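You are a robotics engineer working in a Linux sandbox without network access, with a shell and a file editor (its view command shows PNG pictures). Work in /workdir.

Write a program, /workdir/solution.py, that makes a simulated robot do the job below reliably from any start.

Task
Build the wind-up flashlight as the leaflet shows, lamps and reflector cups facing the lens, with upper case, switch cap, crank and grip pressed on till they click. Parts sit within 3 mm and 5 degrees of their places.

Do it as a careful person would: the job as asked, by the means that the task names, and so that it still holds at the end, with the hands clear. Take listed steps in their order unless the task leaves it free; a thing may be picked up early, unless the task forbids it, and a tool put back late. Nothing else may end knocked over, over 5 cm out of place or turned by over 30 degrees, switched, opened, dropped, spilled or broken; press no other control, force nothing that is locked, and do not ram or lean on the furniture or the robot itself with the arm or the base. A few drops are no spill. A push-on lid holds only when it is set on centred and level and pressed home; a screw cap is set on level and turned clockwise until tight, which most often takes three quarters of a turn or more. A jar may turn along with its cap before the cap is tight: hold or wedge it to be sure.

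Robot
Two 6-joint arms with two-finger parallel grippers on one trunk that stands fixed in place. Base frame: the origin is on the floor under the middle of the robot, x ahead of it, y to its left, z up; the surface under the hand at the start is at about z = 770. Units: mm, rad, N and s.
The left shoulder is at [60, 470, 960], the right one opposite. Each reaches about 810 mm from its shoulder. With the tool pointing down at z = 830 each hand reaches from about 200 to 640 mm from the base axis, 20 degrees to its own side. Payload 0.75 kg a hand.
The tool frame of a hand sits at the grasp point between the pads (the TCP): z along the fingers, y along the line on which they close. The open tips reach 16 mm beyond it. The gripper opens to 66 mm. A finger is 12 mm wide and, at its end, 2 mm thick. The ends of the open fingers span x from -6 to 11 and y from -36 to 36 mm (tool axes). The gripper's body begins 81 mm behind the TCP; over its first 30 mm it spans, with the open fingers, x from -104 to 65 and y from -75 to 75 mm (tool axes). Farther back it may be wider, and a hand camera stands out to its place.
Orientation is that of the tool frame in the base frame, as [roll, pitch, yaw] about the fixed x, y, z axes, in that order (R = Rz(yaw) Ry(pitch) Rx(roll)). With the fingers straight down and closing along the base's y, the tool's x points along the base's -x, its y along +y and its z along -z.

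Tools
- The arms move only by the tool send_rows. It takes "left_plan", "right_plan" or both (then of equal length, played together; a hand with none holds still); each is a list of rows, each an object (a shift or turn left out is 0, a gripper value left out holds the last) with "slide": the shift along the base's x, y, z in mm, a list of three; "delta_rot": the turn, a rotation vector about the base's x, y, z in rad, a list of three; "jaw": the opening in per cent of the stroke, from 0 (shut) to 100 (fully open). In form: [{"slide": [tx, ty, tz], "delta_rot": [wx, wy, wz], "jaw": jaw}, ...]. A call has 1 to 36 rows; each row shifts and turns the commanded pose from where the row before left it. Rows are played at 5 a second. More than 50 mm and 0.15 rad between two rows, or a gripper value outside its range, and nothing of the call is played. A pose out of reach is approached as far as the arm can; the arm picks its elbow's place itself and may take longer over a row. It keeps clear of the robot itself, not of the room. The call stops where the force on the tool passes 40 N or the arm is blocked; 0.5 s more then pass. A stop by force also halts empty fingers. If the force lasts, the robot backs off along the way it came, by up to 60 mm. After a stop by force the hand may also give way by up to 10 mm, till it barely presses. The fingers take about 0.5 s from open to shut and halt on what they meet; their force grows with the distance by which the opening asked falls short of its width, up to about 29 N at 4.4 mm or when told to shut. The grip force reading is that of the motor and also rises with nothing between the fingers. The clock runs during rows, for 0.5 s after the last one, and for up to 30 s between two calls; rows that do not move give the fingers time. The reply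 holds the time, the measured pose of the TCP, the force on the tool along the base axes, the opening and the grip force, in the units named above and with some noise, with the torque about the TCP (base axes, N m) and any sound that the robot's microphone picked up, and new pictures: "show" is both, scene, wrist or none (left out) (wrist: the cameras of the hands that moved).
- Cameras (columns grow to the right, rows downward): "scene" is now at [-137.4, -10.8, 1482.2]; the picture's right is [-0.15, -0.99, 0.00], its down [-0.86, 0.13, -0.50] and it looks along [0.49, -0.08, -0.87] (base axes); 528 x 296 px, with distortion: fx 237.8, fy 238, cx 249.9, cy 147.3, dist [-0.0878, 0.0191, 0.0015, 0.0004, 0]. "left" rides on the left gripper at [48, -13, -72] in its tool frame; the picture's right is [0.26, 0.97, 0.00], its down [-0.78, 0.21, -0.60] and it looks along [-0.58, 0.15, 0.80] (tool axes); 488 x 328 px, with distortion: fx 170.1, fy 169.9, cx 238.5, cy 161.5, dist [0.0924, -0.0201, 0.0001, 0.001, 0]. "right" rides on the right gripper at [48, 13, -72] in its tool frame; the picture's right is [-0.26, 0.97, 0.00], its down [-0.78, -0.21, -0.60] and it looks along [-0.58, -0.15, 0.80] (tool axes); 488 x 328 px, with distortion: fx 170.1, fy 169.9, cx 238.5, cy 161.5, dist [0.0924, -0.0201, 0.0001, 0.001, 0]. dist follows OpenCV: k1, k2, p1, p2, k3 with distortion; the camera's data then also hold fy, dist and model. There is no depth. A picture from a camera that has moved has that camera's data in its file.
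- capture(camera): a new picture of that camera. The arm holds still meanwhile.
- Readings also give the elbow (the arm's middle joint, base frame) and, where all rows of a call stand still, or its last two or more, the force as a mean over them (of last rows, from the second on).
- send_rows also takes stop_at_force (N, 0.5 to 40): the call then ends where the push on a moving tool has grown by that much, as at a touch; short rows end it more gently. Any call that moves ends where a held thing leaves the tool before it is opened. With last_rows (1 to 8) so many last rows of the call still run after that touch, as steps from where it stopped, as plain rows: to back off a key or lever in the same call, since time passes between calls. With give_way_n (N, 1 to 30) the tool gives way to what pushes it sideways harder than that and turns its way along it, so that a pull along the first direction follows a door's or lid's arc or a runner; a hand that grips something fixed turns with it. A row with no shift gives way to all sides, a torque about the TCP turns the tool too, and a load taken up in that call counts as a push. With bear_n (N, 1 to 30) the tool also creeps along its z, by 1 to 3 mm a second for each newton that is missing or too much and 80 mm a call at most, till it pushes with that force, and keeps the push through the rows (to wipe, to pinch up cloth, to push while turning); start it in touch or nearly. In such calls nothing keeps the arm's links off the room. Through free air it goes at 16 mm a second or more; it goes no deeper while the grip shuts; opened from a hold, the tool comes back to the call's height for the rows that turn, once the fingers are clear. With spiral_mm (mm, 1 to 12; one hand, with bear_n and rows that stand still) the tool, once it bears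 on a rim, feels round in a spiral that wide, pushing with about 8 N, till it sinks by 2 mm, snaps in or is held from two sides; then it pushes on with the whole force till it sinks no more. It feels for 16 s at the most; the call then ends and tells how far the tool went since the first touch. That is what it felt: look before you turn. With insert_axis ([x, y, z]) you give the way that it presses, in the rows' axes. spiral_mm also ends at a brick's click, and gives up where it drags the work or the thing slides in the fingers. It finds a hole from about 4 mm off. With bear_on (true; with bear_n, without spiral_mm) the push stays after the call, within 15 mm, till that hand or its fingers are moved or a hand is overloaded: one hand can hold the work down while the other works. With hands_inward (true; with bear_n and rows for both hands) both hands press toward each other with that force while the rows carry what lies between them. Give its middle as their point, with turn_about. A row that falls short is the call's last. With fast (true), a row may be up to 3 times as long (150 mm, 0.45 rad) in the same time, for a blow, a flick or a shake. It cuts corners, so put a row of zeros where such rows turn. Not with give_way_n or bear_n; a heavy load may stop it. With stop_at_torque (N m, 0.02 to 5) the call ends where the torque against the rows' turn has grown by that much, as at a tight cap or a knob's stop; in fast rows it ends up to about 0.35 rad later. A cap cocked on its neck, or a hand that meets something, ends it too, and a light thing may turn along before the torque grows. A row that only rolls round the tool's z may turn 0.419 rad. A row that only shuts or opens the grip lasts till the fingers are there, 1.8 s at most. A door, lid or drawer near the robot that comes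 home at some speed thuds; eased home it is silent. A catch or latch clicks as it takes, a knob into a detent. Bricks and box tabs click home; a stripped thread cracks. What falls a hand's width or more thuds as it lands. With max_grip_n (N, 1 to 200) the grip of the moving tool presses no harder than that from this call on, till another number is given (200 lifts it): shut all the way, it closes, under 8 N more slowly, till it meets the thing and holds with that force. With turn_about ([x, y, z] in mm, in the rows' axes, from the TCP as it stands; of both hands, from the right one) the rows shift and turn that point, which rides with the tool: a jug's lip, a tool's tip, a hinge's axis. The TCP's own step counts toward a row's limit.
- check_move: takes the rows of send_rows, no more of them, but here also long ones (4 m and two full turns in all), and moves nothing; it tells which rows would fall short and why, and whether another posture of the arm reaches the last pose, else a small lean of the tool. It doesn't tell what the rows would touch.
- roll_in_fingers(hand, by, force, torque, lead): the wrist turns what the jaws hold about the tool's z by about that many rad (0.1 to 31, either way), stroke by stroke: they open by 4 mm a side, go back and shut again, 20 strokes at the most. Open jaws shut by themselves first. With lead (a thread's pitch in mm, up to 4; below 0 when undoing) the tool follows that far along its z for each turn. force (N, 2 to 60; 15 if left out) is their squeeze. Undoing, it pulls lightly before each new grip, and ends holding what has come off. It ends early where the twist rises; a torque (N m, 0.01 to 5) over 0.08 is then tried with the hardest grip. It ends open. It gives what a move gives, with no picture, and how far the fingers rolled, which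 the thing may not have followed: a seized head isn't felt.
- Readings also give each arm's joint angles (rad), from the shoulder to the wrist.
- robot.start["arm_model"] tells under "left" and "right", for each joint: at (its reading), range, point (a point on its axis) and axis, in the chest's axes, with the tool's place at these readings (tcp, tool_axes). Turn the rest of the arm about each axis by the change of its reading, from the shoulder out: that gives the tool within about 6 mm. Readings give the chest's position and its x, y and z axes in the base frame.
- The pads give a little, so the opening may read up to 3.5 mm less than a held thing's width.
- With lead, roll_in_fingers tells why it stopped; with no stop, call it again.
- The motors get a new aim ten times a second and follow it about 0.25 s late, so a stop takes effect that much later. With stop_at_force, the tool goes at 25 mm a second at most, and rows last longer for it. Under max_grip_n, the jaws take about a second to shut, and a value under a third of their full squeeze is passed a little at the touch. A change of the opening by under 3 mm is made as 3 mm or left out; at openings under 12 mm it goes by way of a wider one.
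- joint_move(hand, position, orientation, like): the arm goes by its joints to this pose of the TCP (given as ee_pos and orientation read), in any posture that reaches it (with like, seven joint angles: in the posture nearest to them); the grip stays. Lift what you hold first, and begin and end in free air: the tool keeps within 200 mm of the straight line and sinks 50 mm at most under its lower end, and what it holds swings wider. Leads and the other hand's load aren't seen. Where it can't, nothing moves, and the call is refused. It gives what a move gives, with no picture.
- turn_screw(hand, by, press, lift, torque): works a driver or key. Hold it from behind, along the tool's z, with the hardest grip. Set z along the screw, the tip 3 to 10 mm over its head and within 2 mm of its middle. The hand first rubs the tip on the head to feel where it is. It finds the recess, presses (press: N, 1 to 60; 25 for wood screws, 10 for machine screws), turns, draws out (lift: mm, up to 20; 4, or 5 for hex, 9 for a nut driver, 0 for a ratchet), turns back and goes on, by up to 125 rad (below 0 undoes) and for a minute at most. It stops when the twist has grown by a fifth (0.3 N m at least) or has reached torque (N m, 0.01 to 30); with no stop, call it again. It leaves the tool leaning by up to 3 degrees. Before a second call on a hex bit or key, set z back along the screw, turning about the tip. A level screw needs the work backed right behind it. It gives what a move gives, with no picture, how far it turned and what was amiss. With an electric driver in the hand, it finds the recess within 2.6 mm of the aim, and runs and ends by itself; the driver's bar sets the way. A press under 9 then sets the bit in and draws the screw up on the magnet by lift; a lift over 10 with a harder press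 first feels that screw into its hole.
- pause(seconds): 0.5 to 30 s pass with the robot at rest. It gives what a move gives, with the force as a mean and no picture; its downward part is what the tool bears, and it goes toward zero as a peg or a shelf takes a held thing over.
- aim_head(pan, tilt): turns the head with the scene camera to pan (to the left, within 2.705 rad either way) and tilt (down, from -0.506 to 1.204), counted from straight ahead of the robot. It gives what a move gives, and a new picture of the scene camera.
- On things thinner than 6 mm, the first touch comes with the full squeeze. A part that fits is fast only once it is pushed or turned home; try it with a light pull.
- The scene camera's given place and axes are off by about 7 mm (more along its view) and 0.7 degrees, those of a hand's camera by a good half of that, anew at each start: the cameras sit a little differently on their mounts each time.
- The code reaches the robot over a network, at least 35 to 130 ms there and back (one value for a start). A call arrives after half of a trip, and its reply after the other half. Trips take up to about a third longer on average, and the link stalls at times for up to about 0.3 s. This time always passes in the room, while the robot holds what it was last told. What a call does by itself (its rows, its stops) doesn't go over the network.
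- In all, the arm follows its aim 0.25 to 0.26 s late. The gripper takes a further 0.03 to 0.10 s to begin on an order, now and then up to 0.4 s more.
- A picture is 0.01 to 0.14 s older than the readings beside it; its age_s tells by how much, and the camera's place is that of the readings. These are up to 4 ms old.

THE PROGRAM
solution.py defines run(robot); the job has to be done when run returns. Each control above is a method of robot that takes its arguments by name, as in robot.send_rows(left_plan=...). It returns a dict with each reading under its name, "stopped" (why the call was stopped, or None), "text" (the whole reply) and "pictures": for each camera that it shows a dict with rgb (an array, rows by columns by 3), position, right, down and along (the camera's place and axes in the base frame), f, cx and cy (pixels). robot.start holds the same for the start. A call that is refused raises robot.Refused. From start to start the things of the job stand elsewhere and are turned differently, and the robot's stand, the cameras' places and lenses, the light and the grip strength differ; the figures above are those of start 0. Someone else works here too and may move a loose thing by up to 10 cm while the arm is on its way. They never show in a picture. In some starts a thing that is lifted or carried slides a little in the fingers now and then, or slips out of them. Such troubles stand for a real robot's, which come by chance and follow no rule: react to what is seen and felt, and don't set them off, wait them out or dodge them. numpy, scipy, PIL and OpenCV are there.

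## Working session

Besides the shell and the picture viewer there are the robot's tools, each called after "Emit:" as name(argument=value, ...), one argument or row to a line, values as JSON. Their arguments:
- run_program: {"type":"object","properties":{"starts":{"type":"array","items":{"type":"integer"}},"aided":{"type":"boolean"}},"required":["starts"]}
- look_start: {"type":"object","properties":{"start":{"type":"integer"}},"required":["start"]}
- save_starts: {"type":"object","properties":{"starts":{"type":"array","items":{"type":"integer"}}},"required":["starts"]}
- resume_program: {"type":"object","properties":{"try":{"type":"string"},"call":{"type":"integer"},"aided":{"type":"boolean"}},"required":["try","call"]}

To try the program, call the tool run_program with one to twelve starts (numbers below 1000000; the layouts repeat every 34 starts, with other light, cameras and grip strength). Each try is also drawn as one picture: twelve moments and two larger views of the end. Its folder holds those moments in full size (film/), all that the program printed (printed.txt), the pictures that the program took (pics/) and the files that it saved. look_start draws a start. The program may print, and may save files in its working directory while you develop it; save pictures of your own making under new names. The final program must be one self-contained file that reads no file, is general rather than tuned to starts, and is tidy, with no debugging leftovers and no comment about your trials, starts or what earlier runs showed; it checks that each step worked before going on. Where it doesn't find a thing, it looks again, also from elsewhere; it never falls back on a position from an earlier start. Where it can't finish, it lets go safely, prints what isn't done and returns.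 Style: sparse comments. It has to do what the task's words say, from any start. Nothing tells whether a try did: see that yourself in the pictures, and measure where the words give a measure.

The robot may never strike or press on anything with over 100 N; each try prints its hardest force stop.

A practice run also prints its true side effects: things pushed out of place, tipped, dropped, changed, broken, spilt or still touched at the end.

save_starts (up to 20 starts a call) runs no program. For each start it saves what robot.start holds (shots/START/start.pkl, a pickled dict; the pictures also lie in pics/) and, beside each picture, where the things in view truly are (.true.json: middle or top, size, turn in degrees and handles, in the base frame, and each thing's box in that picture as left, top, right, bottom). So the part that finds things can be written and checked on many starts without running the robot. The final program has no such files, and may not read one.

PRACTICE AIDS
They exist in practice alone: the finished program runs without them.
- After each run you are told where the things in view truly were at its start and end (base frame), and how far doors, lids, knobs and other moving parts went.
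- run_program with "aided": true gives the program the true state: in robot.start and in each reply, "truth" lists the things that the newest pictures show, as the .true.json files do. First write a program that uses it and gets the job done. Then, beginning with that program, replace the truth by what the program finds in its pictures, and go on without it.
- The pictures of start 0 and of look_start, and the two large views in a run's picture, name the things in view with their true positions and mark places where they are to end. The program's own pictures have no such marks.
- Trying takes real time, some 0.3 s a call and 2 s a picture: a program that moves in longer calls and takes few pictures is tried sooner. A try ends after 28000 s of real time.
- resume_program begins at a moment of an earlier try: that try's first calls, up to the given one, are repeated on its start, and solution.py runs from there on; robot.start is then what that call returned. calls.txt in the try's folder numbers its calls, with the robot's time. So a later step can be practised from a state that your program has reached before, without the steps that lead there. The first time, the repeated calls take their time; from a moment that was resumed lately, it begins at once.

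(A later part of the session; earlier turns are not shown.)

```bash
cd /workdir; cat src/c_view.py | sed -n 1,292p
```

```text
# ---------------------------------------------------------------- pictures and model fitting

# For each stuff: its two log colour ratios, their spread, and its range of log brightness against the mat's.
LOOKS = {TABLE: (0.07, -0.14, 0.06, -2.2, -0.1), MAT: (-0.22, 0.14, 0.055, -1.4, 0.3), WOOD: (0.2, -0.43, 0.08, -1.5, 0.5),
         ORANGE: (0.58, -0.85, 0.13, -1.5, 0.5), STEEL: (-0.03, 0.0, 0.16, -2.0, 0.7), BRASS: (0.18, -0.65, 0.15, -1.7, 0.5),
         GREEN: (-0.56, -0.48, 0.12, -1.8, 0.3), WHITE: (0.02, -0.08, 0.08, -0.7, 0.8), YELLOW: (0.1, -0.95, 0.15, -1.2, 0.6),
         RED: (0.92, -0.15, 0.12, -1.5, 0.4), CYAN: (-0.7, 0.2, 0.1, -1.3, 0.6), BLACK: (0.0, -0.03, 0.06, -2.6, 0.0),
         GREY: (0.01, -0.04, 0.06, -1.0, 0.7), GLASS: (-0.1, 0.02, 0.12, -0.9, 0.5), HOLE: (0.0, 0.0, 0.3, -3.0, 0.3),
         FINGER: (0.03, -0.09, 0.07, -2.6, -0.5), MIRROR: (-0.08, 0.0, 0.3, -2.5, 0.8)}
MAT_TONE = np.array([5.15, *LOOKS[MAT][:2]])


def tone(rgb):
    """Log brightness and two log colour ratios; shadows change only the first."""
    rgb = np.asarray(rgb, np.float32) + 12
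    v = np.log(rgb)
    return np.stack([np.log((rgb[..., 0] + rgb[..., 1] + rgb[..., 2]) / 3), v[..., 0] - v[..., 1], v[..., 2] - v[..., 1]], -1)


def likeness(tones, stuff):
    """From 0 to 1: how well tones suit a stuff, in any shade and somewhat paler or deeper."""
    u, v, width, dark, bright = LOOKS[stuff]
    light = tones[..., 0] - float(MAT_TONE[0])
    depth = np.clip((tones[..., 1] * u + tones[..., 2] * v) / (u * u + v * v + 1e-6), 0.6, 1.35)
    off = ((tones[..., 1] - depth * u) ** 2 + (tones[..., 2] - depth * v) ** 2) / width ** 2
    return np.exp(-0.5 * (off + ((light - np.clip(light, dark, bright)) / 0.2) ** 2))


def white_balance(picture):
    """Gains that bring the blue mat, which must be in the picture, to its usual colour."""
    tones = tone(cv2.blur(np.asarray(picture['rgb']), (3, 3)))
    blue = tones[(tones[..., 2] - tones[..., 1] > 0.16) & (tones[..., 1] < -0.08) & (tones[..., 2] > -0.08)]
    if len(blue) < 500:
        return None
    lit = blue[blue[:, 0] >= np.median(blue[:, 0])]
    off = MAT_TONE - np.median(lit, 0)
    return np.exp(1.08 * (np.array([off[1], 0, off[2]]) + off[0] - (off[1] + off[2]) / 3))


class View:
    """A picture without lens distortion. pose: the camera in the room; bodies: what rides with it."""
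    ZOOM = 2
    maps = {}

    def __init__(self, picture, gains=1.0):
        rgb = np.asarray(picture['rgb'], np.uint8)
        self.h, self.w = rgb.shape[:2]
        self.f = float(picture['f'])
        self.c = np.array([picture['cx'], picture['cy']]) - 0.5
        key = (self.f, *self.c, self.h, self.w)
        if key not in self.maps:
            K = np.array([[self.f, 0, self.c[0]], [0, picture.get('fy', self.f), self.c[1]], [0, 0, 1]])
            ideal = np.array([[self.f, 0, self.c[0]], [0, self.f, self.c[1]], [0, 0, 1 / self.ZOOM]]) * self.ZOOM
            mx, my = cv2.initUndistortRectifyMap(K, np.array(picture.get('dist', np.zeros(5)), float), None, ideal,
                                                 (self.w * self.ZOOM, self.h * self.ZOOM), cv2.CV_32FC1)
            inside = (mx > 1) & (mx < self.w - 2) & (my > 1) & (my < self.h - 2)
            self.maps[key] = mx, my, inside[::self.ZOOM, ::self.ZOOM]
        mx, my, self.inside = self.maps[key]
        self.fine = cv2.remap(rgb, mx, my, cv2.INTER_CUBIC, borderMode=cv2.BORDER_REPLICATE)
        self.gains = np.float32(gains)
        self.tones = tone(self.fine[::self.ZOOM, ::self.ZOOM] * self.gains)
        self.likenesses, self.slopes = {}, None
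        axes = Rotation.from_matrix(np.array([picture[k] for k in ('right', 'down', 'along')]).T).as_matrix()
        self.pose = frame(axes, picture['position'])
        self.bodies = []

    def pixel(self, P):
        return P[..., :2] / np.maximum(P[..., 2:], 1e-3) * self.f + self.c

    def see(self, X):
        return self.pixel(apply(inv(self.pose), X))

    def rays(self, uv):
        uv = np.asarray(uv, float)
        return np.concatenate([(uv - self.c) / self.f, np.ones(uv.shape[:-1] + (1,))], -1)

    def on_plane(self, uv, z):
        d = self.rays(uv) @ self.pose[:3, :3].T
        return self.pose[:3, 3] + d * (z - self.pose[2, 3]) / np.minimum(d[..., 2:], -1e-3)

    def shows(self, uv):
        i = np.clip(np.rint(uv), 0, [self.w - 1, self.h - 1]).astype(int)
        return self.inside[i[..., 1], i[..., 0]] & (np.abs(i - uv).max(-1) < 1)

    def sample(self, uv):
        m = (np.asarray(uv) * self.ZOOM).astype(np.float32)
        return cv2.remap(self.fine, m, None, cv2.INTER_LINEAR, borderMode=cv2.BORDER_REPLICATE) * self.gains

    def like(self, stuff):
        if stuff not in self.likenesses:
            tones = cv2.GaussianBlur(self.tones, (3, 3), 0.6)
            glare = np.clip((self.fine[::self.ZOOM, ::self.ZOOM, :2].min(-1) - 215.0) / 30, 0, 0.9) * (stuff in (YELLOW, WHITE))
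            self.likenesses[stuff] = np.maximum(likeness(tones, stuff), glare).astype(np.float16)
        return self.likenesses[stuff]

    def suits(self, stuff, uv):
        """The likeness at pixels uv, each row of them to its own stuff."""
        x, y = (np.clip(np.rint(uv[..., k]), 0, n - 1).astype(int) for k, n in enumerate((self.w, self.h)))
        result = np.ones(x.shape, np.float32)
        for s in set(stuff) - {VOID}:
            result[stuff == s] = self.like(s)[y[stuff == s], x[stuff == s]]
        return result


class Outline:
    """The edge points of a shape at pose T that a view shows, with the stuff on their two sides."""

    def __init__(self, view, shape, T, others=()):
        to_cam = inv(view.pose)
        C = to_cam @ T
        X, tangent = shape.edges(inv(C)[:3, 3])
        P = apply(C, X)
        index = np.flatnonzero((P[:, 2] > 20) & view.shows(view.pixel(P)))
        P, tangent = P[index], tangent[index] @ C[:3, :3].T
        uv = view.pixel(P)
        run = tangent[:, :2] - P[:, :2] / P[:, 2:] * tangent[:, 2:]
        normal = unit(run) @ [[0, 1], [-1, 0]]
        bodies = [(shape, C)] + [(s, to_cam @ S) for s, S in others] + view.bodies
        sides = np.array([-0.12, 0.12])[:, None, None] * normal + uv
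        depth, facing, stuff, owner = (a.reshape((2, len(uv)) + a.shape[1:])
                                       for a in cast(bodies, view.rays(sides.reshape(-1, 2))))
        on = (np.abs(depth - P[:, 2]) < 0.018 * P[:, 2]) & (owner == 0)
        step = np.abs(depth[0] - depth[1]) > 0.02 * P[:, 2]
        real = (stuff[0] != stuff[1]) | step | ((facing[0] * facing[1]).sum(-1) < 0.7)
        keep = on.any(0) & real & (depth.min(0) > 0.982 * P[:, 2]) & (np.linalg.norm(run, axis=1) > 0.25)
        flip = ~on[0]
        normal[flip] *= -1
        stuff = np.where(flip, stuff[::-1], stuff)
        self.view = view
        self.index, self.uv, self.normal = index[keep], uv[keep], normal[keep]
        self.X = X[self.index]
        self.inner, self.outer = stuff[:, keep]
        self.border = self.inner != self.outer
        self.length = (np.linalg.norm(run, axis=1) * view.f / P[:, 2])[keep]
        if view.bodies and len(self.uv):
            near = self.uv + np.array([-2.0, 2.0])[:, None, None] * self.normal
            depth, _, stuff, _ = cast(view.bodies, view.rays(near.reshape(-1, 2)))
            hidden = (stuff == FINGER).reshape(2, -1) & (depth.reshape(2, -1) < P[keep, 2] + 3)
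            self.only(~hidden.any(0) | (self.inner == FINGER))

    def only(self, keep):
        for k in ('index', 'uv', 'normal', 'X', 'inner', 'outer', 'border', 'length'):
            setattr(self, k, getattr(self, k)[keep])
        return self

    def agreement(self, uv):
        """How well the colours beside places uv (a row for each point) suit the point's two sides."""
        out = 1.5 * self.normal[:, None]
        inner, outer = self.view.suits(self.inner, uv - out), self.view.suits(self.outer, uv + out)
        return (0.2 + 0.8 * inner) * (0.35 + 0.65 * outer)

    def search(self, uv, reach):
        """Where the picture's edges lie along the normals from uv: offsets, and strengths from 0 to 1."""
        t = np.arange(-reach - 2, reach + 2.01, 0.5)
        line = uv[:, None] + t[:, None] * self.normal[:, None]
        aside = (self.normal @ [[0, 1], [-1, 0]])[:, None] * 0.9
        rgb = sum(self.view.sample(line + s * aside) for s in (-1, 0, 1)) / 3
        change = tone(rgb)
        change = change[:, 3:] - change[:, :-3]
        colour = np.where(self.border, 2.5, 1.0)[:, None]
        power = np.sqrt(change[..., 0] ** 2 + colour ** 2 * (change[..., 1:] ** 2).sum(-1))
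        sharp = np.linalg.norm(rgb[:, 3:] - rgb[:, :-3], axis=-1)
        t = (t[3:] + t[:-3])[1:-1] / 2
        mid = sharp[:, 1:-1]
        peak = (mid >= sharp[:, :-2]) & (mid > sharp[:, 2:])
        power = np.maximum(power[:, 1:-1], np.maximum(power[:, 2:], power[:, :-2]))
        strength = np.where(peak, power ** 2 / (power ** 2 + 0.15 ** 2), 0)
        strength = strength * self.agreement(uv[:, None] + t[:, None] * self.normal[:, None])
        merit = strength * np.sqrt(power) * np.exp(-0.5 * (t / (0.6 * reach + 0.3)) ** 2)
        k = merit.argmax(1)
        i = np.arange(len(k))
        a, b, c = sharp[i, k], sharp[i, k + 1], sharp[i, k + 2]
        return t[k] + 0.25 * np.clip((c - a) / (2 * b - a - c + 1e-6), -1, 1), strength[i, k]


def spread(shift_mm, turn_deg, axes=None):
    """The information matrix of a pose that is known to these sigmas, along the given axes."""
    sigma = np.r_[np.ones(3) * shift_mm, np.ones(3) * turn_deg * DEG]
    A = np.kron(np.eye(2), np.eye(3) if axes is None else axes)
    return A @ np.diag(sigma ** -2.0) @ A.T


def about(info, point):
    """Information on a pose about a point, told about an origin from which the point lies so."""
    lever = np.eye(6)
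    lever[:3, 3:] = np.cross(np.eye(3), point).T
    return lever.T @ info @ lever


def edge_rows(outline, T):
    """Pixel places of an outline's points for the pose T, and their change along the normals with a nudge."""
    view = outline.view
    W = apply(T, outline.X)
    P = apply(inv(view.pose), W)
    n = outline.normal
    g = np.c_[n, -(n * P[:, :2]).sum(1) / P[:, 2]] * view.f / P[:, 2:] @ view.pose[:3, :3].T
    return view.pixel(P), np.c_[g, np.cross(W - T[:3, 3], g)]


class Fit:
    """Refines the pose of a shape so that its edges lie on those in the views, where bright things bloom a little.

    score: the share of the edges that are found; support: the same, but high only if they are found on all sides."""

    def __init__(self, views, shape, T, info, others=(), reaches=(5, 3, 2, 1.5), prior=None):
        prior = T if prior is None else prior
        self.info, self.score, self.support, self.count = info, 0.0, 0.0, 0
        drawn, outlines = None, []
        for reach in reaches:
            if drawn is None or norm(gap(T, drawn) * [1, 1, 1, 25, 25, 25]) > 1.0:
                drawn = T
                outlines = [o for o in (Outline(v, shape, T, others) for v in views) if len(o.uv) > 3]
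            if not outlines:
                break
            rows, offsets, strengths = [], [], []
            for o in outlines:
                uv, J = edge_rows(o, T)
                offset, strength = o.search(uv, reach)
                rows.append(J)
                offsets.append(offset)
                strengths.append(strength)
            J, offset, strength = np.vstack(rows), np.concatenate(offsets), np.concatenate(strengths)
            worth = np.concatenate([np.where(o.border, 1.0, 0.4) * np.minimum(o.length, 1.5) for o in outlines])
            J = np.c_[J, np.concatenate([o.border for o in outlines])]
            known = block_diag(info, 0.4 ** -2)
            x, away = np.zeros(7), np.r_[gap(T, prior), 0]
            for width in np.array([1.0, 0.6, 0.4, 0.3, 0.25]) * reach:
                w = 0.3 * worth * strength / (1 + ((offset - J @ x) / width) ** 2) ** 2 / (0.35 + 0.25 * reach) ** 2
                H = known + J.T @ (w[:, None] * J)
                x = np.linalg.solve(H, J.T @ (w * offset) - known @ away)
            self.info = H[:6, :6] - np.outer(H[6, :6], H[6, :6]) / H[6, 6]
            T = nudge(T, x[:6])
            self.hits = strength * np.exp(-0.5 * ((offset - J @ x) / 0.6) ** 2)
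            self.count, self.score = float(worth.sum()), float(worth @ self.hits / worth.sum())
        if self.count and outlines:
            sides = np.concatenate([8 * k + 4 * ((o.outer == HOLE) | (o.inner == HOLE)) + (o.normal > 0) @ [1, 2]
                                    for k, o in enumerate(outlines)])
            weight = np.bincount(sides, worth)
            rates = (np.bincount(sides, worth * self.hits) + 0.5 * self.score + 1e-6) / (weight + 0.5)
            self.support = float(np.exp(np.average(np.log(rates), weights=np.sqrt(weight))))
        self.T, self.outlines = T, outlines


def slide(outline, radius, step=1.5, count=1):
    """The best shifts of an outline across its picture, as (score, shift in pixels)."""
    view = outline.view
    if view.slopes is None:
        t = cv2.GaussianBlur(view.tones, (0, 0), 0.8) * np.float32([1, 2.5, 2.5])
        gx, gy = (cv2.Sobel(t, -1, 1 - k, k, scale=0.25) for k in (0, 1))
        xx, xy, yy = ((a * b).sum(-1) for a, b in ((gx, gx), (gx, gy), (gy, gy)))
        turns = [(np.float32(np.cos(a)), np.float32(np.sin(a))) for a in np.arange(8) * np.pi / 8]
        power = np.sqrt(np.abs([xx * c * c + 2 * xy * c * s + yy * s * s for c, s in turns]))
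        power = np.maximum(power - 0.5 * np.roll(power, 4, 0), 0)
        view.slopes = (power / (power + 0.15) * view.inside).astype(np.float16)
    outline = copy(outline).only(np.linspace(0, len(outline.uv) - 1, min(len(outline.uv), 150)).astype(int))
    bins = np.rint(np.arctan2(outline.normal[:, 1], outline.normal[:, 0]) * 8 / np.pi).astype(int) % 8
    t = np.arange(-radius, radius + 0.01, step)
    uv = (outline.uv[:, None] + np.stack(np.meshgrid(t, t), -1).reshape(-1, 2)).astype(np.float32)
    x, y = (np.clip(np.rint(uv[..., k]), 0, n - 1).astype(int) for k, n in enumerate((view.w, view.h)))
    worth = np.where(outline.border, 1.0, 0.3)
    score = (worth / worth.sum()) @ (view.slopes[bins[:, None], y, x] * outline.agreement(uv))
    score = score.reshape(len(t), len(t)).astype(np.float32)
    peaks = np.argwhere(score >= cv2.dilate(score, np.ones((3, 3))))
    best = sorted(peaks, key=lambda p: -score[p[0], p[1]])[:count]
    return [(float(score[i, j]), np.array([t[j], t[i]])) for i, j in best]


def hunt(views, shape, T, info, others=(), tries=1):
    """A fit from a rough pose: it starts from several likely poses, each slid to where it suits a view best."""
    doubt = inv(info)
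    draws = np.random.default_rng(0).multivariate_normal(np.zeros(6), doubt, tries)
    draws[0] = 0
    starts = []
    for k, x in enumerate(draws):
        S = nudge(T, x)
        outline = Outline(views[k % len(views)], shape, S, others)
        if len(outline.uv) < 8:
            continue
        middle = apply(S, outline.X.mean(0))
        to_cam = inv(outline.view.pose)
        P = apply(to_cam, middle)
        H = np.c_[np.eye(2), -P[:2] / P[2]] * outline.view.f / P[2] @ to_cam[:3, :3]
        H = H @ np.c_[np.eye(3), np.cross(np.eye(3), middle - S[:3, 3]).T]
        blur = H @ doubt @ H.T
        radius = np.clip(3 * np.sqrt(np.linalg.eigvalsh(blur)[-1]), 3, 60)
        centre = -H @ x
        outline.uv = outline.uv + centre
        score, d = slide(outline, radius, max(1.5, radius / 16))[0]
        starts.append((score, nudge(S, doubt @ H.T @ np.linalg.solve(blur, d + centre))))
    starts = [S for _, S in sorted(starts, key=lambda s: -s[0])[:(tries + 3) // 4]] or [T]
    fits = [Fit(views, shape, S, info, others, (6, 4, 3, 2, 1.5), T) for S in starts]
    return max(fits, key=lambda f: f.score)
```

```bash
cd /workdir; for r in 039_70 039_71 039_75 039_76 039_82 039_87 039_97 041_103 041_107 041_108 041_112 041_115 041_118; do n=$(grep "BUILD grip" runs/${r/_/_start}/log.txt | head -1 | awk '{print $1}'); echo "$r $(python lv.py $r $n 9999 2 | grep -B3 ' [lr] push' | grep ' [lr] ' | tail -2 | awk '{if($3=="push") print; else print $3, $(NF-1)}' | sed -E 's/\|-?[0-9]+,-?[0-9]+,/|/g' | tr '\n' ' ' | cut -c1-250)"; done; echo; for k in "refit_host upper" "track upper" "grasp upper" "in_hand upper"; do echo -n "$k: "; cat runs/04[01]_*/log.txt runs/039_*/log.txt | grep "~ $k" | awk '{print substr($7,1,4)}' | sort -n | awk '{a[NR]=$1} END{print NR, a[1], a[int(NR*.03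)+1], a[int(NR*.1)+1], a[int(NR*.5)], a[NR]}'; done;  for k in switch lamp reflector; do echo -n "$k: "; cat runs/04[01]_*/log.txt runs/039_*/log.txt | grep "~ right_way_round $k" | awk '{print $NF}' | sort -n | tr '\n' ' ' | cut -c1-200; echo; done
```

```text
039_70 lower 70.6,5.2,63.8|8 959 r push 70.5,5.7,63.9|7 70.8,5.6,62.4|17 68.2,9.6,67.2|2 w13.8 heard: snap 
039_71 lower 70.5,3.4,63.7|6 995 r push 70.1,3.8,62.7|8 69.0,5.3,64.3|1 w13.9 heard: snap 
039_75 lower 68.7,0.6,63.8|6 934 r push 69.4,0.4,62.1|11 68.9,2.0,63.3|0 w13.8 heard: snap 
039_76 lower 72.4,6.5,61.6|6 1067 r push 73.4,7.3,61.1|9 73.5,7.7,60.9|12 74.1,7.2,60.3|17 72.3,8.0,61.1|5 w13.8 heard: snap 
039_82 lower 72.1,-8.7,73.5|10 1448 r push 72.4,-7.8,73.9|6 73.0,-9.8,72.8|8 73.8,-12.2,71.4|16 73.0,-11.5,72.0|12 72.0,-9.4,73.4|6 w0.0 heard: snap 
039_87 lower 71.2,2.5,63.0|8 919 r push 71.3,3.5,63.3|7 73.7,3.8,60.8|16 73.9,3.9,60.8|14 74.8,2.4,59.5|22 70.9,4.3,62.3|2 w14.1 heard: snap 
039_97 feel_round 1.2, 903 r push 70.7,-2.2,61.2|10 71.3,-1.5,60.5|12 71.7,-1.3,60.1|16 72.2,-1.7,59.6|18 72.7,-2.7,58.0|23 72.0,-1.5,58.7|10 71.4,-0.2,59.6|3 w13.7 heard: snap 
041_103 lower 72.9,9.6,66.6|6 1316 r push 73.4,11.5,65.8|9 74.3,11.8,64.6|13 74.6,11.4,64.1|13 73.8,11.7,64.9|6 w13.7 heard: snap 
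041_107 lower 74.3,3.0,63.4|6 797 r push 74.6,3.5,61.6|10 74.8,3.4,61.3|13 75.7,2.9,60.8|18 76.0,2.5,60.0|19 71.9,9.1,67.6|1 w13.9 heard: snap 
041_108 lower 75.4,3.3,62.9|6 933 r push 76.2,3.6,62.1|12 76.2,3.9,61.6|10 77.4,2.7,59.9|20 74.2,8.3,64.9|0 w13.9 heard: snap 
041_112 lower 72.7,1.8,64.6|7 801 r push 73.0,2.2,64.0|7 74.4,1.3,61.7|16 72.4,4.4,64.3|2 w13.8 heard: snap 
041_115 lower 69.8,0.0,60.2|6 1359 r push 70.9,1.9,59.4|8 72.7,2.3,57.9|15 73.1,2.7,57.8|13 74.7,2.5,55.9|22 73.3,3.6,56.8|4 w13.7 heard: snap 
041_118 lower 73.4,1.3,63.7|6 1402 r push 74.5,1.4,61.8|12 74.7,1.6,61.8|11 75.2,0.6,60.6|18 73.4,3.8,63.4|2 w13.9 heard: snap 

refit_host upper: 201 0.02 0.12 0.15 0.23 0.52
track upper: 85 0.07 0.07 0.08 0.13 0.30
grasp upper: 70 0.12 0.13 0.17 0.54 0.66
in_hand upper: 204 0.10 0.17 0.21 0.37 0.60
switch: 1.22 1.24 1.51 1.89 2.30 2.92 2.96 3.26 3.30 3.48 3.57 3.66 3.74 3.96 4.10 4.35 4.61 5.22 5.27 5.34 5.61 5.65 5.78 6.01 6.19 6.31 6.55 6.64 6.65 6.71 6.81 6.94 7.15 7.40 7.43 7.62 7.71 7.86 8.29 9.21 

lamp: 2.80 2.83 3.62 3.62 4.44 4.75 5.15 5.62 5.65 6.34 6.52 6.68 6.92 7.87 8.08 8.44 8.55 8.72 10.25 11.38 

reflector: 2.05 2.49 2.56 2.77 2.82 2.89 3.02 3.89 4.73 4.86 4.86 5.70 5.95 6.04 6.12 6.72 6.83 6.92 8.30 8.52 9.24 10.60 10.83 10.91 10.98 11.53 11.59 12.01 12.04 13.21 13.81 
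```

```bash
cd /workdir; cat src/b_shape.py | sed -n 1,126p
```

```text
# ---------------------------------------------------------------- solid models

CORNERS = np.array([[x, y, z] for z in (0, 1) for y in (0, 1) for x in (0, 1)])
BLOCK_EDGES = np.array([(i, i + k) for k in (1, 2, 4) for i in range(8) if not i & k])
BLOCK_FACES = np.array([(0, 2, 6, 4), (1, 3, 7, 5), (0, 1, 5, 4), (2, 3, 7, 6), (0, 1, 3, 2), (4, 5, 7, 6)])
(VOID, TABLE, MAT, WOOD, ORANGE, STEEL, BRASS, GREEN, WHITE, YELLOW, RED, CYAN, BLACK, GREY, GLASS,
 HOLE, FINGER, MIRROR) = range(18)


def box(x, y, z, stuff):
    span = np.array([sorted(x), sorted(y), sorted(z)], float)
    return dict(corners=span[np.arange(3), CORNERS], stuff=stuff)


def rod(radius, z, stuff, at=(0, 0), bore=0.0, axes=None):
    """A cylinder or tube from z[0] to z[1] along the third of axes."""
    axes = np.eye(3) if axes is None else axes
    return dict(radius=radius, bore=bore, half=abs(z[1] - z[0]) / 2, stuff=stuff, axes=axes,
                centre=axes @ [at[0], at[1], (z[0] + z[1]) / 2])


class Shape:
    """A union of six-sided blocks and cylinders that can be ray-cast and gives its edges."""

    def __init__(self, pieces, step=2.0):
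        self.pieces = pieces
        blocks = [p for p in pieces if 'corners' in p]
        rods = [p for p in pieces if 'radius' in p]
        self.stuff = np.array([p['stuff'] for p in blocks + rods])
        self.corners = np.array([p['corners'] for p in blocks]).reshape(-1, 8, 3)
        quad = self.corners[:, BLOCK_FACES]
        normal = unit(np.cross(quad[:, :, 2] - quad[:, :, 0], quad[:, :, 3] - quad[:, :, 1]))
        middle = quad.mean(2)
        outward = ((middle - self.corners.mean(1, keepdims=True)) * normal).sum(-1, keepdims=True)
        self.normal = normal * np.sign(outward)
        self.offset = (self.normal * middle).sum(-1)
        self.radius, self.bore, self.half = (np.array([p[k] for p in rods], float) for k in ('radius', 'bore', 'half'))
        self.centre = np.array([p['centre'] for p in rods]).reshape(-1, 3)
        self.axes = np.array([p['axes'] for p in rods]).reshape(-1, 3, 3)
        self.points, self.tangents = self.fixed_edges(step)

    def fixed_edges(self, step):
        points, tangents = [], []

        def along(length, least):
            n = max(least, int(length / step))
            return (np.arange(n)[:, None] + 0.5) / n

        for a, b in self.corners[:, BLOCK_EDGES].reshape(-1, 2, 3):
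            t = along(norm(b - a), 1)
            points.append(a + t * (b - a))
            tangents.append(np.tile(unit(b - a), (len(t), 1)))
        for c, A, r0, r1, h in zip(self.centre, self.axes, self.radius, self.bore, self.half):
            for r, z in [(r, z) for r in (r0, r1) if r for z in (-h, h)]:
                t = 2 * np.pi * along(2 * np.pi * r, 12)
                points.append(c + r * (np.cos(t) * A[:, 0] + np.sin(t) * A[:, 1]) + z * A[:, 2])
                tangents.append(np.cos(t) * A[:, 1] - np.sin(t) * A[:, 0])
        self.runs = [along(2 * h, 1) * 2 - 1 for h in self.half]
        return np.vstack(points), np.vstack(tangents)

    def edges(self, eye):
        """Points and tangents of the sharp edges, and of the cylinders' outlines as seen from eye."""
        points, tangents = [self.points], [self.tangents]
        for c, A, r, h, t in zip(self.centre, self.axes, self.radius, self.half, self.runs):
            e = (eye - c) @ A
            spread = np.arccos(min(1.0, r / (np.hypot(e[0], e[1]) + 1e-9)))
            for a in np.arctan2(e[1], e[0]) + np.array([spread, -spread]):
                points.append(c + A @ [r * np.cos(a), r * np.sin(a), 0] + t * h * A[:, 2])
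                tangents.append(np.tile(A[:, 2], (len(t), 1)))
        return np.vstack(points), np.vstack(tangents)

    def distance(self, X):
        """About how far points are from the shape; below 0 inside it."""
        blocks = (np.einsum('pfi,ni->npf', self.normal, X) - self.offset).max(-1)
        local = np.einsum('npi,pij->npj', X[:, None] - self.centre, self.axes)
        rods = np.maximum(np.hypot(local[..., 0], local[..., 1]) - self.radius, np.abs(local[..., 2]) - self.half)
        return np.c_[blocks, rods].min(1)

    def cast(self, eye, rays):
        """For each ray: the parameter of its first hit (inf for none), the normal and the stuff there."""
        n = len(rays)
        every = np.arange(n)
        reach, normal, stuff = np.full(n, np.inf), np.zeros((n, 3)), np.zeros(n, int)
        if len(self.corners):
            slope = (self.normal.transpose(1, 0, 2) @ rays.T).astype(np.float32)
            t = (self.offset - self.normal @ eye).T[..., None].astype(np.float32) / (slope + 1e-12)
            entries = np.where(slope < 0, t, -1e9)
            enter, leave = entries.max(0), np.where(slope < 0, 1e9, t).min(0)
            enter[(enter > leave) | (enter < 0)] = np.inf
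            k = enter.argmin(0)
            reach, stuff = enter[k, every].astype(float), self.stuff[k]
            normal = self.normal[k, entries[:, k, every].argmax(0)]
        if len(self.radius):
            o = np.einsum('pi,pij->jp', eye - self.centre, self.axes)[..., None]
            d = self.axes.transpose(2, 0, 1) @ rays.T + 1e-12
            a = d[0] ** 2 + d[1] ** 2
            mid = -(o[0] * d[0] + o[1] * d[1]) / a
            rest = mid ** 2 - (o[0] ** 2 + o[1] ** 2) / a
            outer, inner = (np.sqrt(np.maximum(rest + r[:, None] ** 2 / a, 0)) for r in (self.radius, self.bore))
            level, thick = -o[2] / d[2], self.half[:, None] / np.abs(d[2])
            enter, leave = np.maximum(mid - outer, level - thick), np.minimum(mid + outer, level + thick)
            hollow = np.abs(enter - mid) < inner
            enter = np.where(hollow, mid + inner, enter)
            enter[(enter >= leave) | (enter < 0)] = np.inf
            k = enter.argmin(0)
            i = every[enter[k, every] < reach]
            k = k[i]
            reach[i], stuff[i] = enter[k, i], self.stuff[len(self.corners) + k]
            local = (o[:, k, 0] + reach[i] * d[:, k, i]).T
            flat = reach[i] == (level - thick)[k, i]
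            local = unit(np.where(flat[:, None], local * EZ, local * [1, 1, 0]))
            normal[i] = np.einsum('nij,nj->ni', self.axes[k], local * np.where(hollow[k, i], -1, 1)[:, None])
        return reach, normal, np.where(np.isfinite(reach), stuff, VOID)


def cast(bodies, rays):
    """First hits of rays from the origin on (shape, pose) pairs: depth, normal, stuff, index of the body."""
    n = len(rays)
    depth, normal, stuff, owner = np.full(n, 1e6), np.zeros((n, 3)), np.zeros(n, int), np.full(n, -1)
    for k, (shape, T) in enumerate(bodies):
        t, nrm, st = shape.cast(inv(T)[:3, 3], rays @ T[:3, :3])
        hit = t < depth
        depth[hit], normal[hit], stuff[hit], owner[hit] = t[hit], nrm[hit] @ T[:3, :3].T, st[hit], k
    return depth, normal, stuff, owner
```

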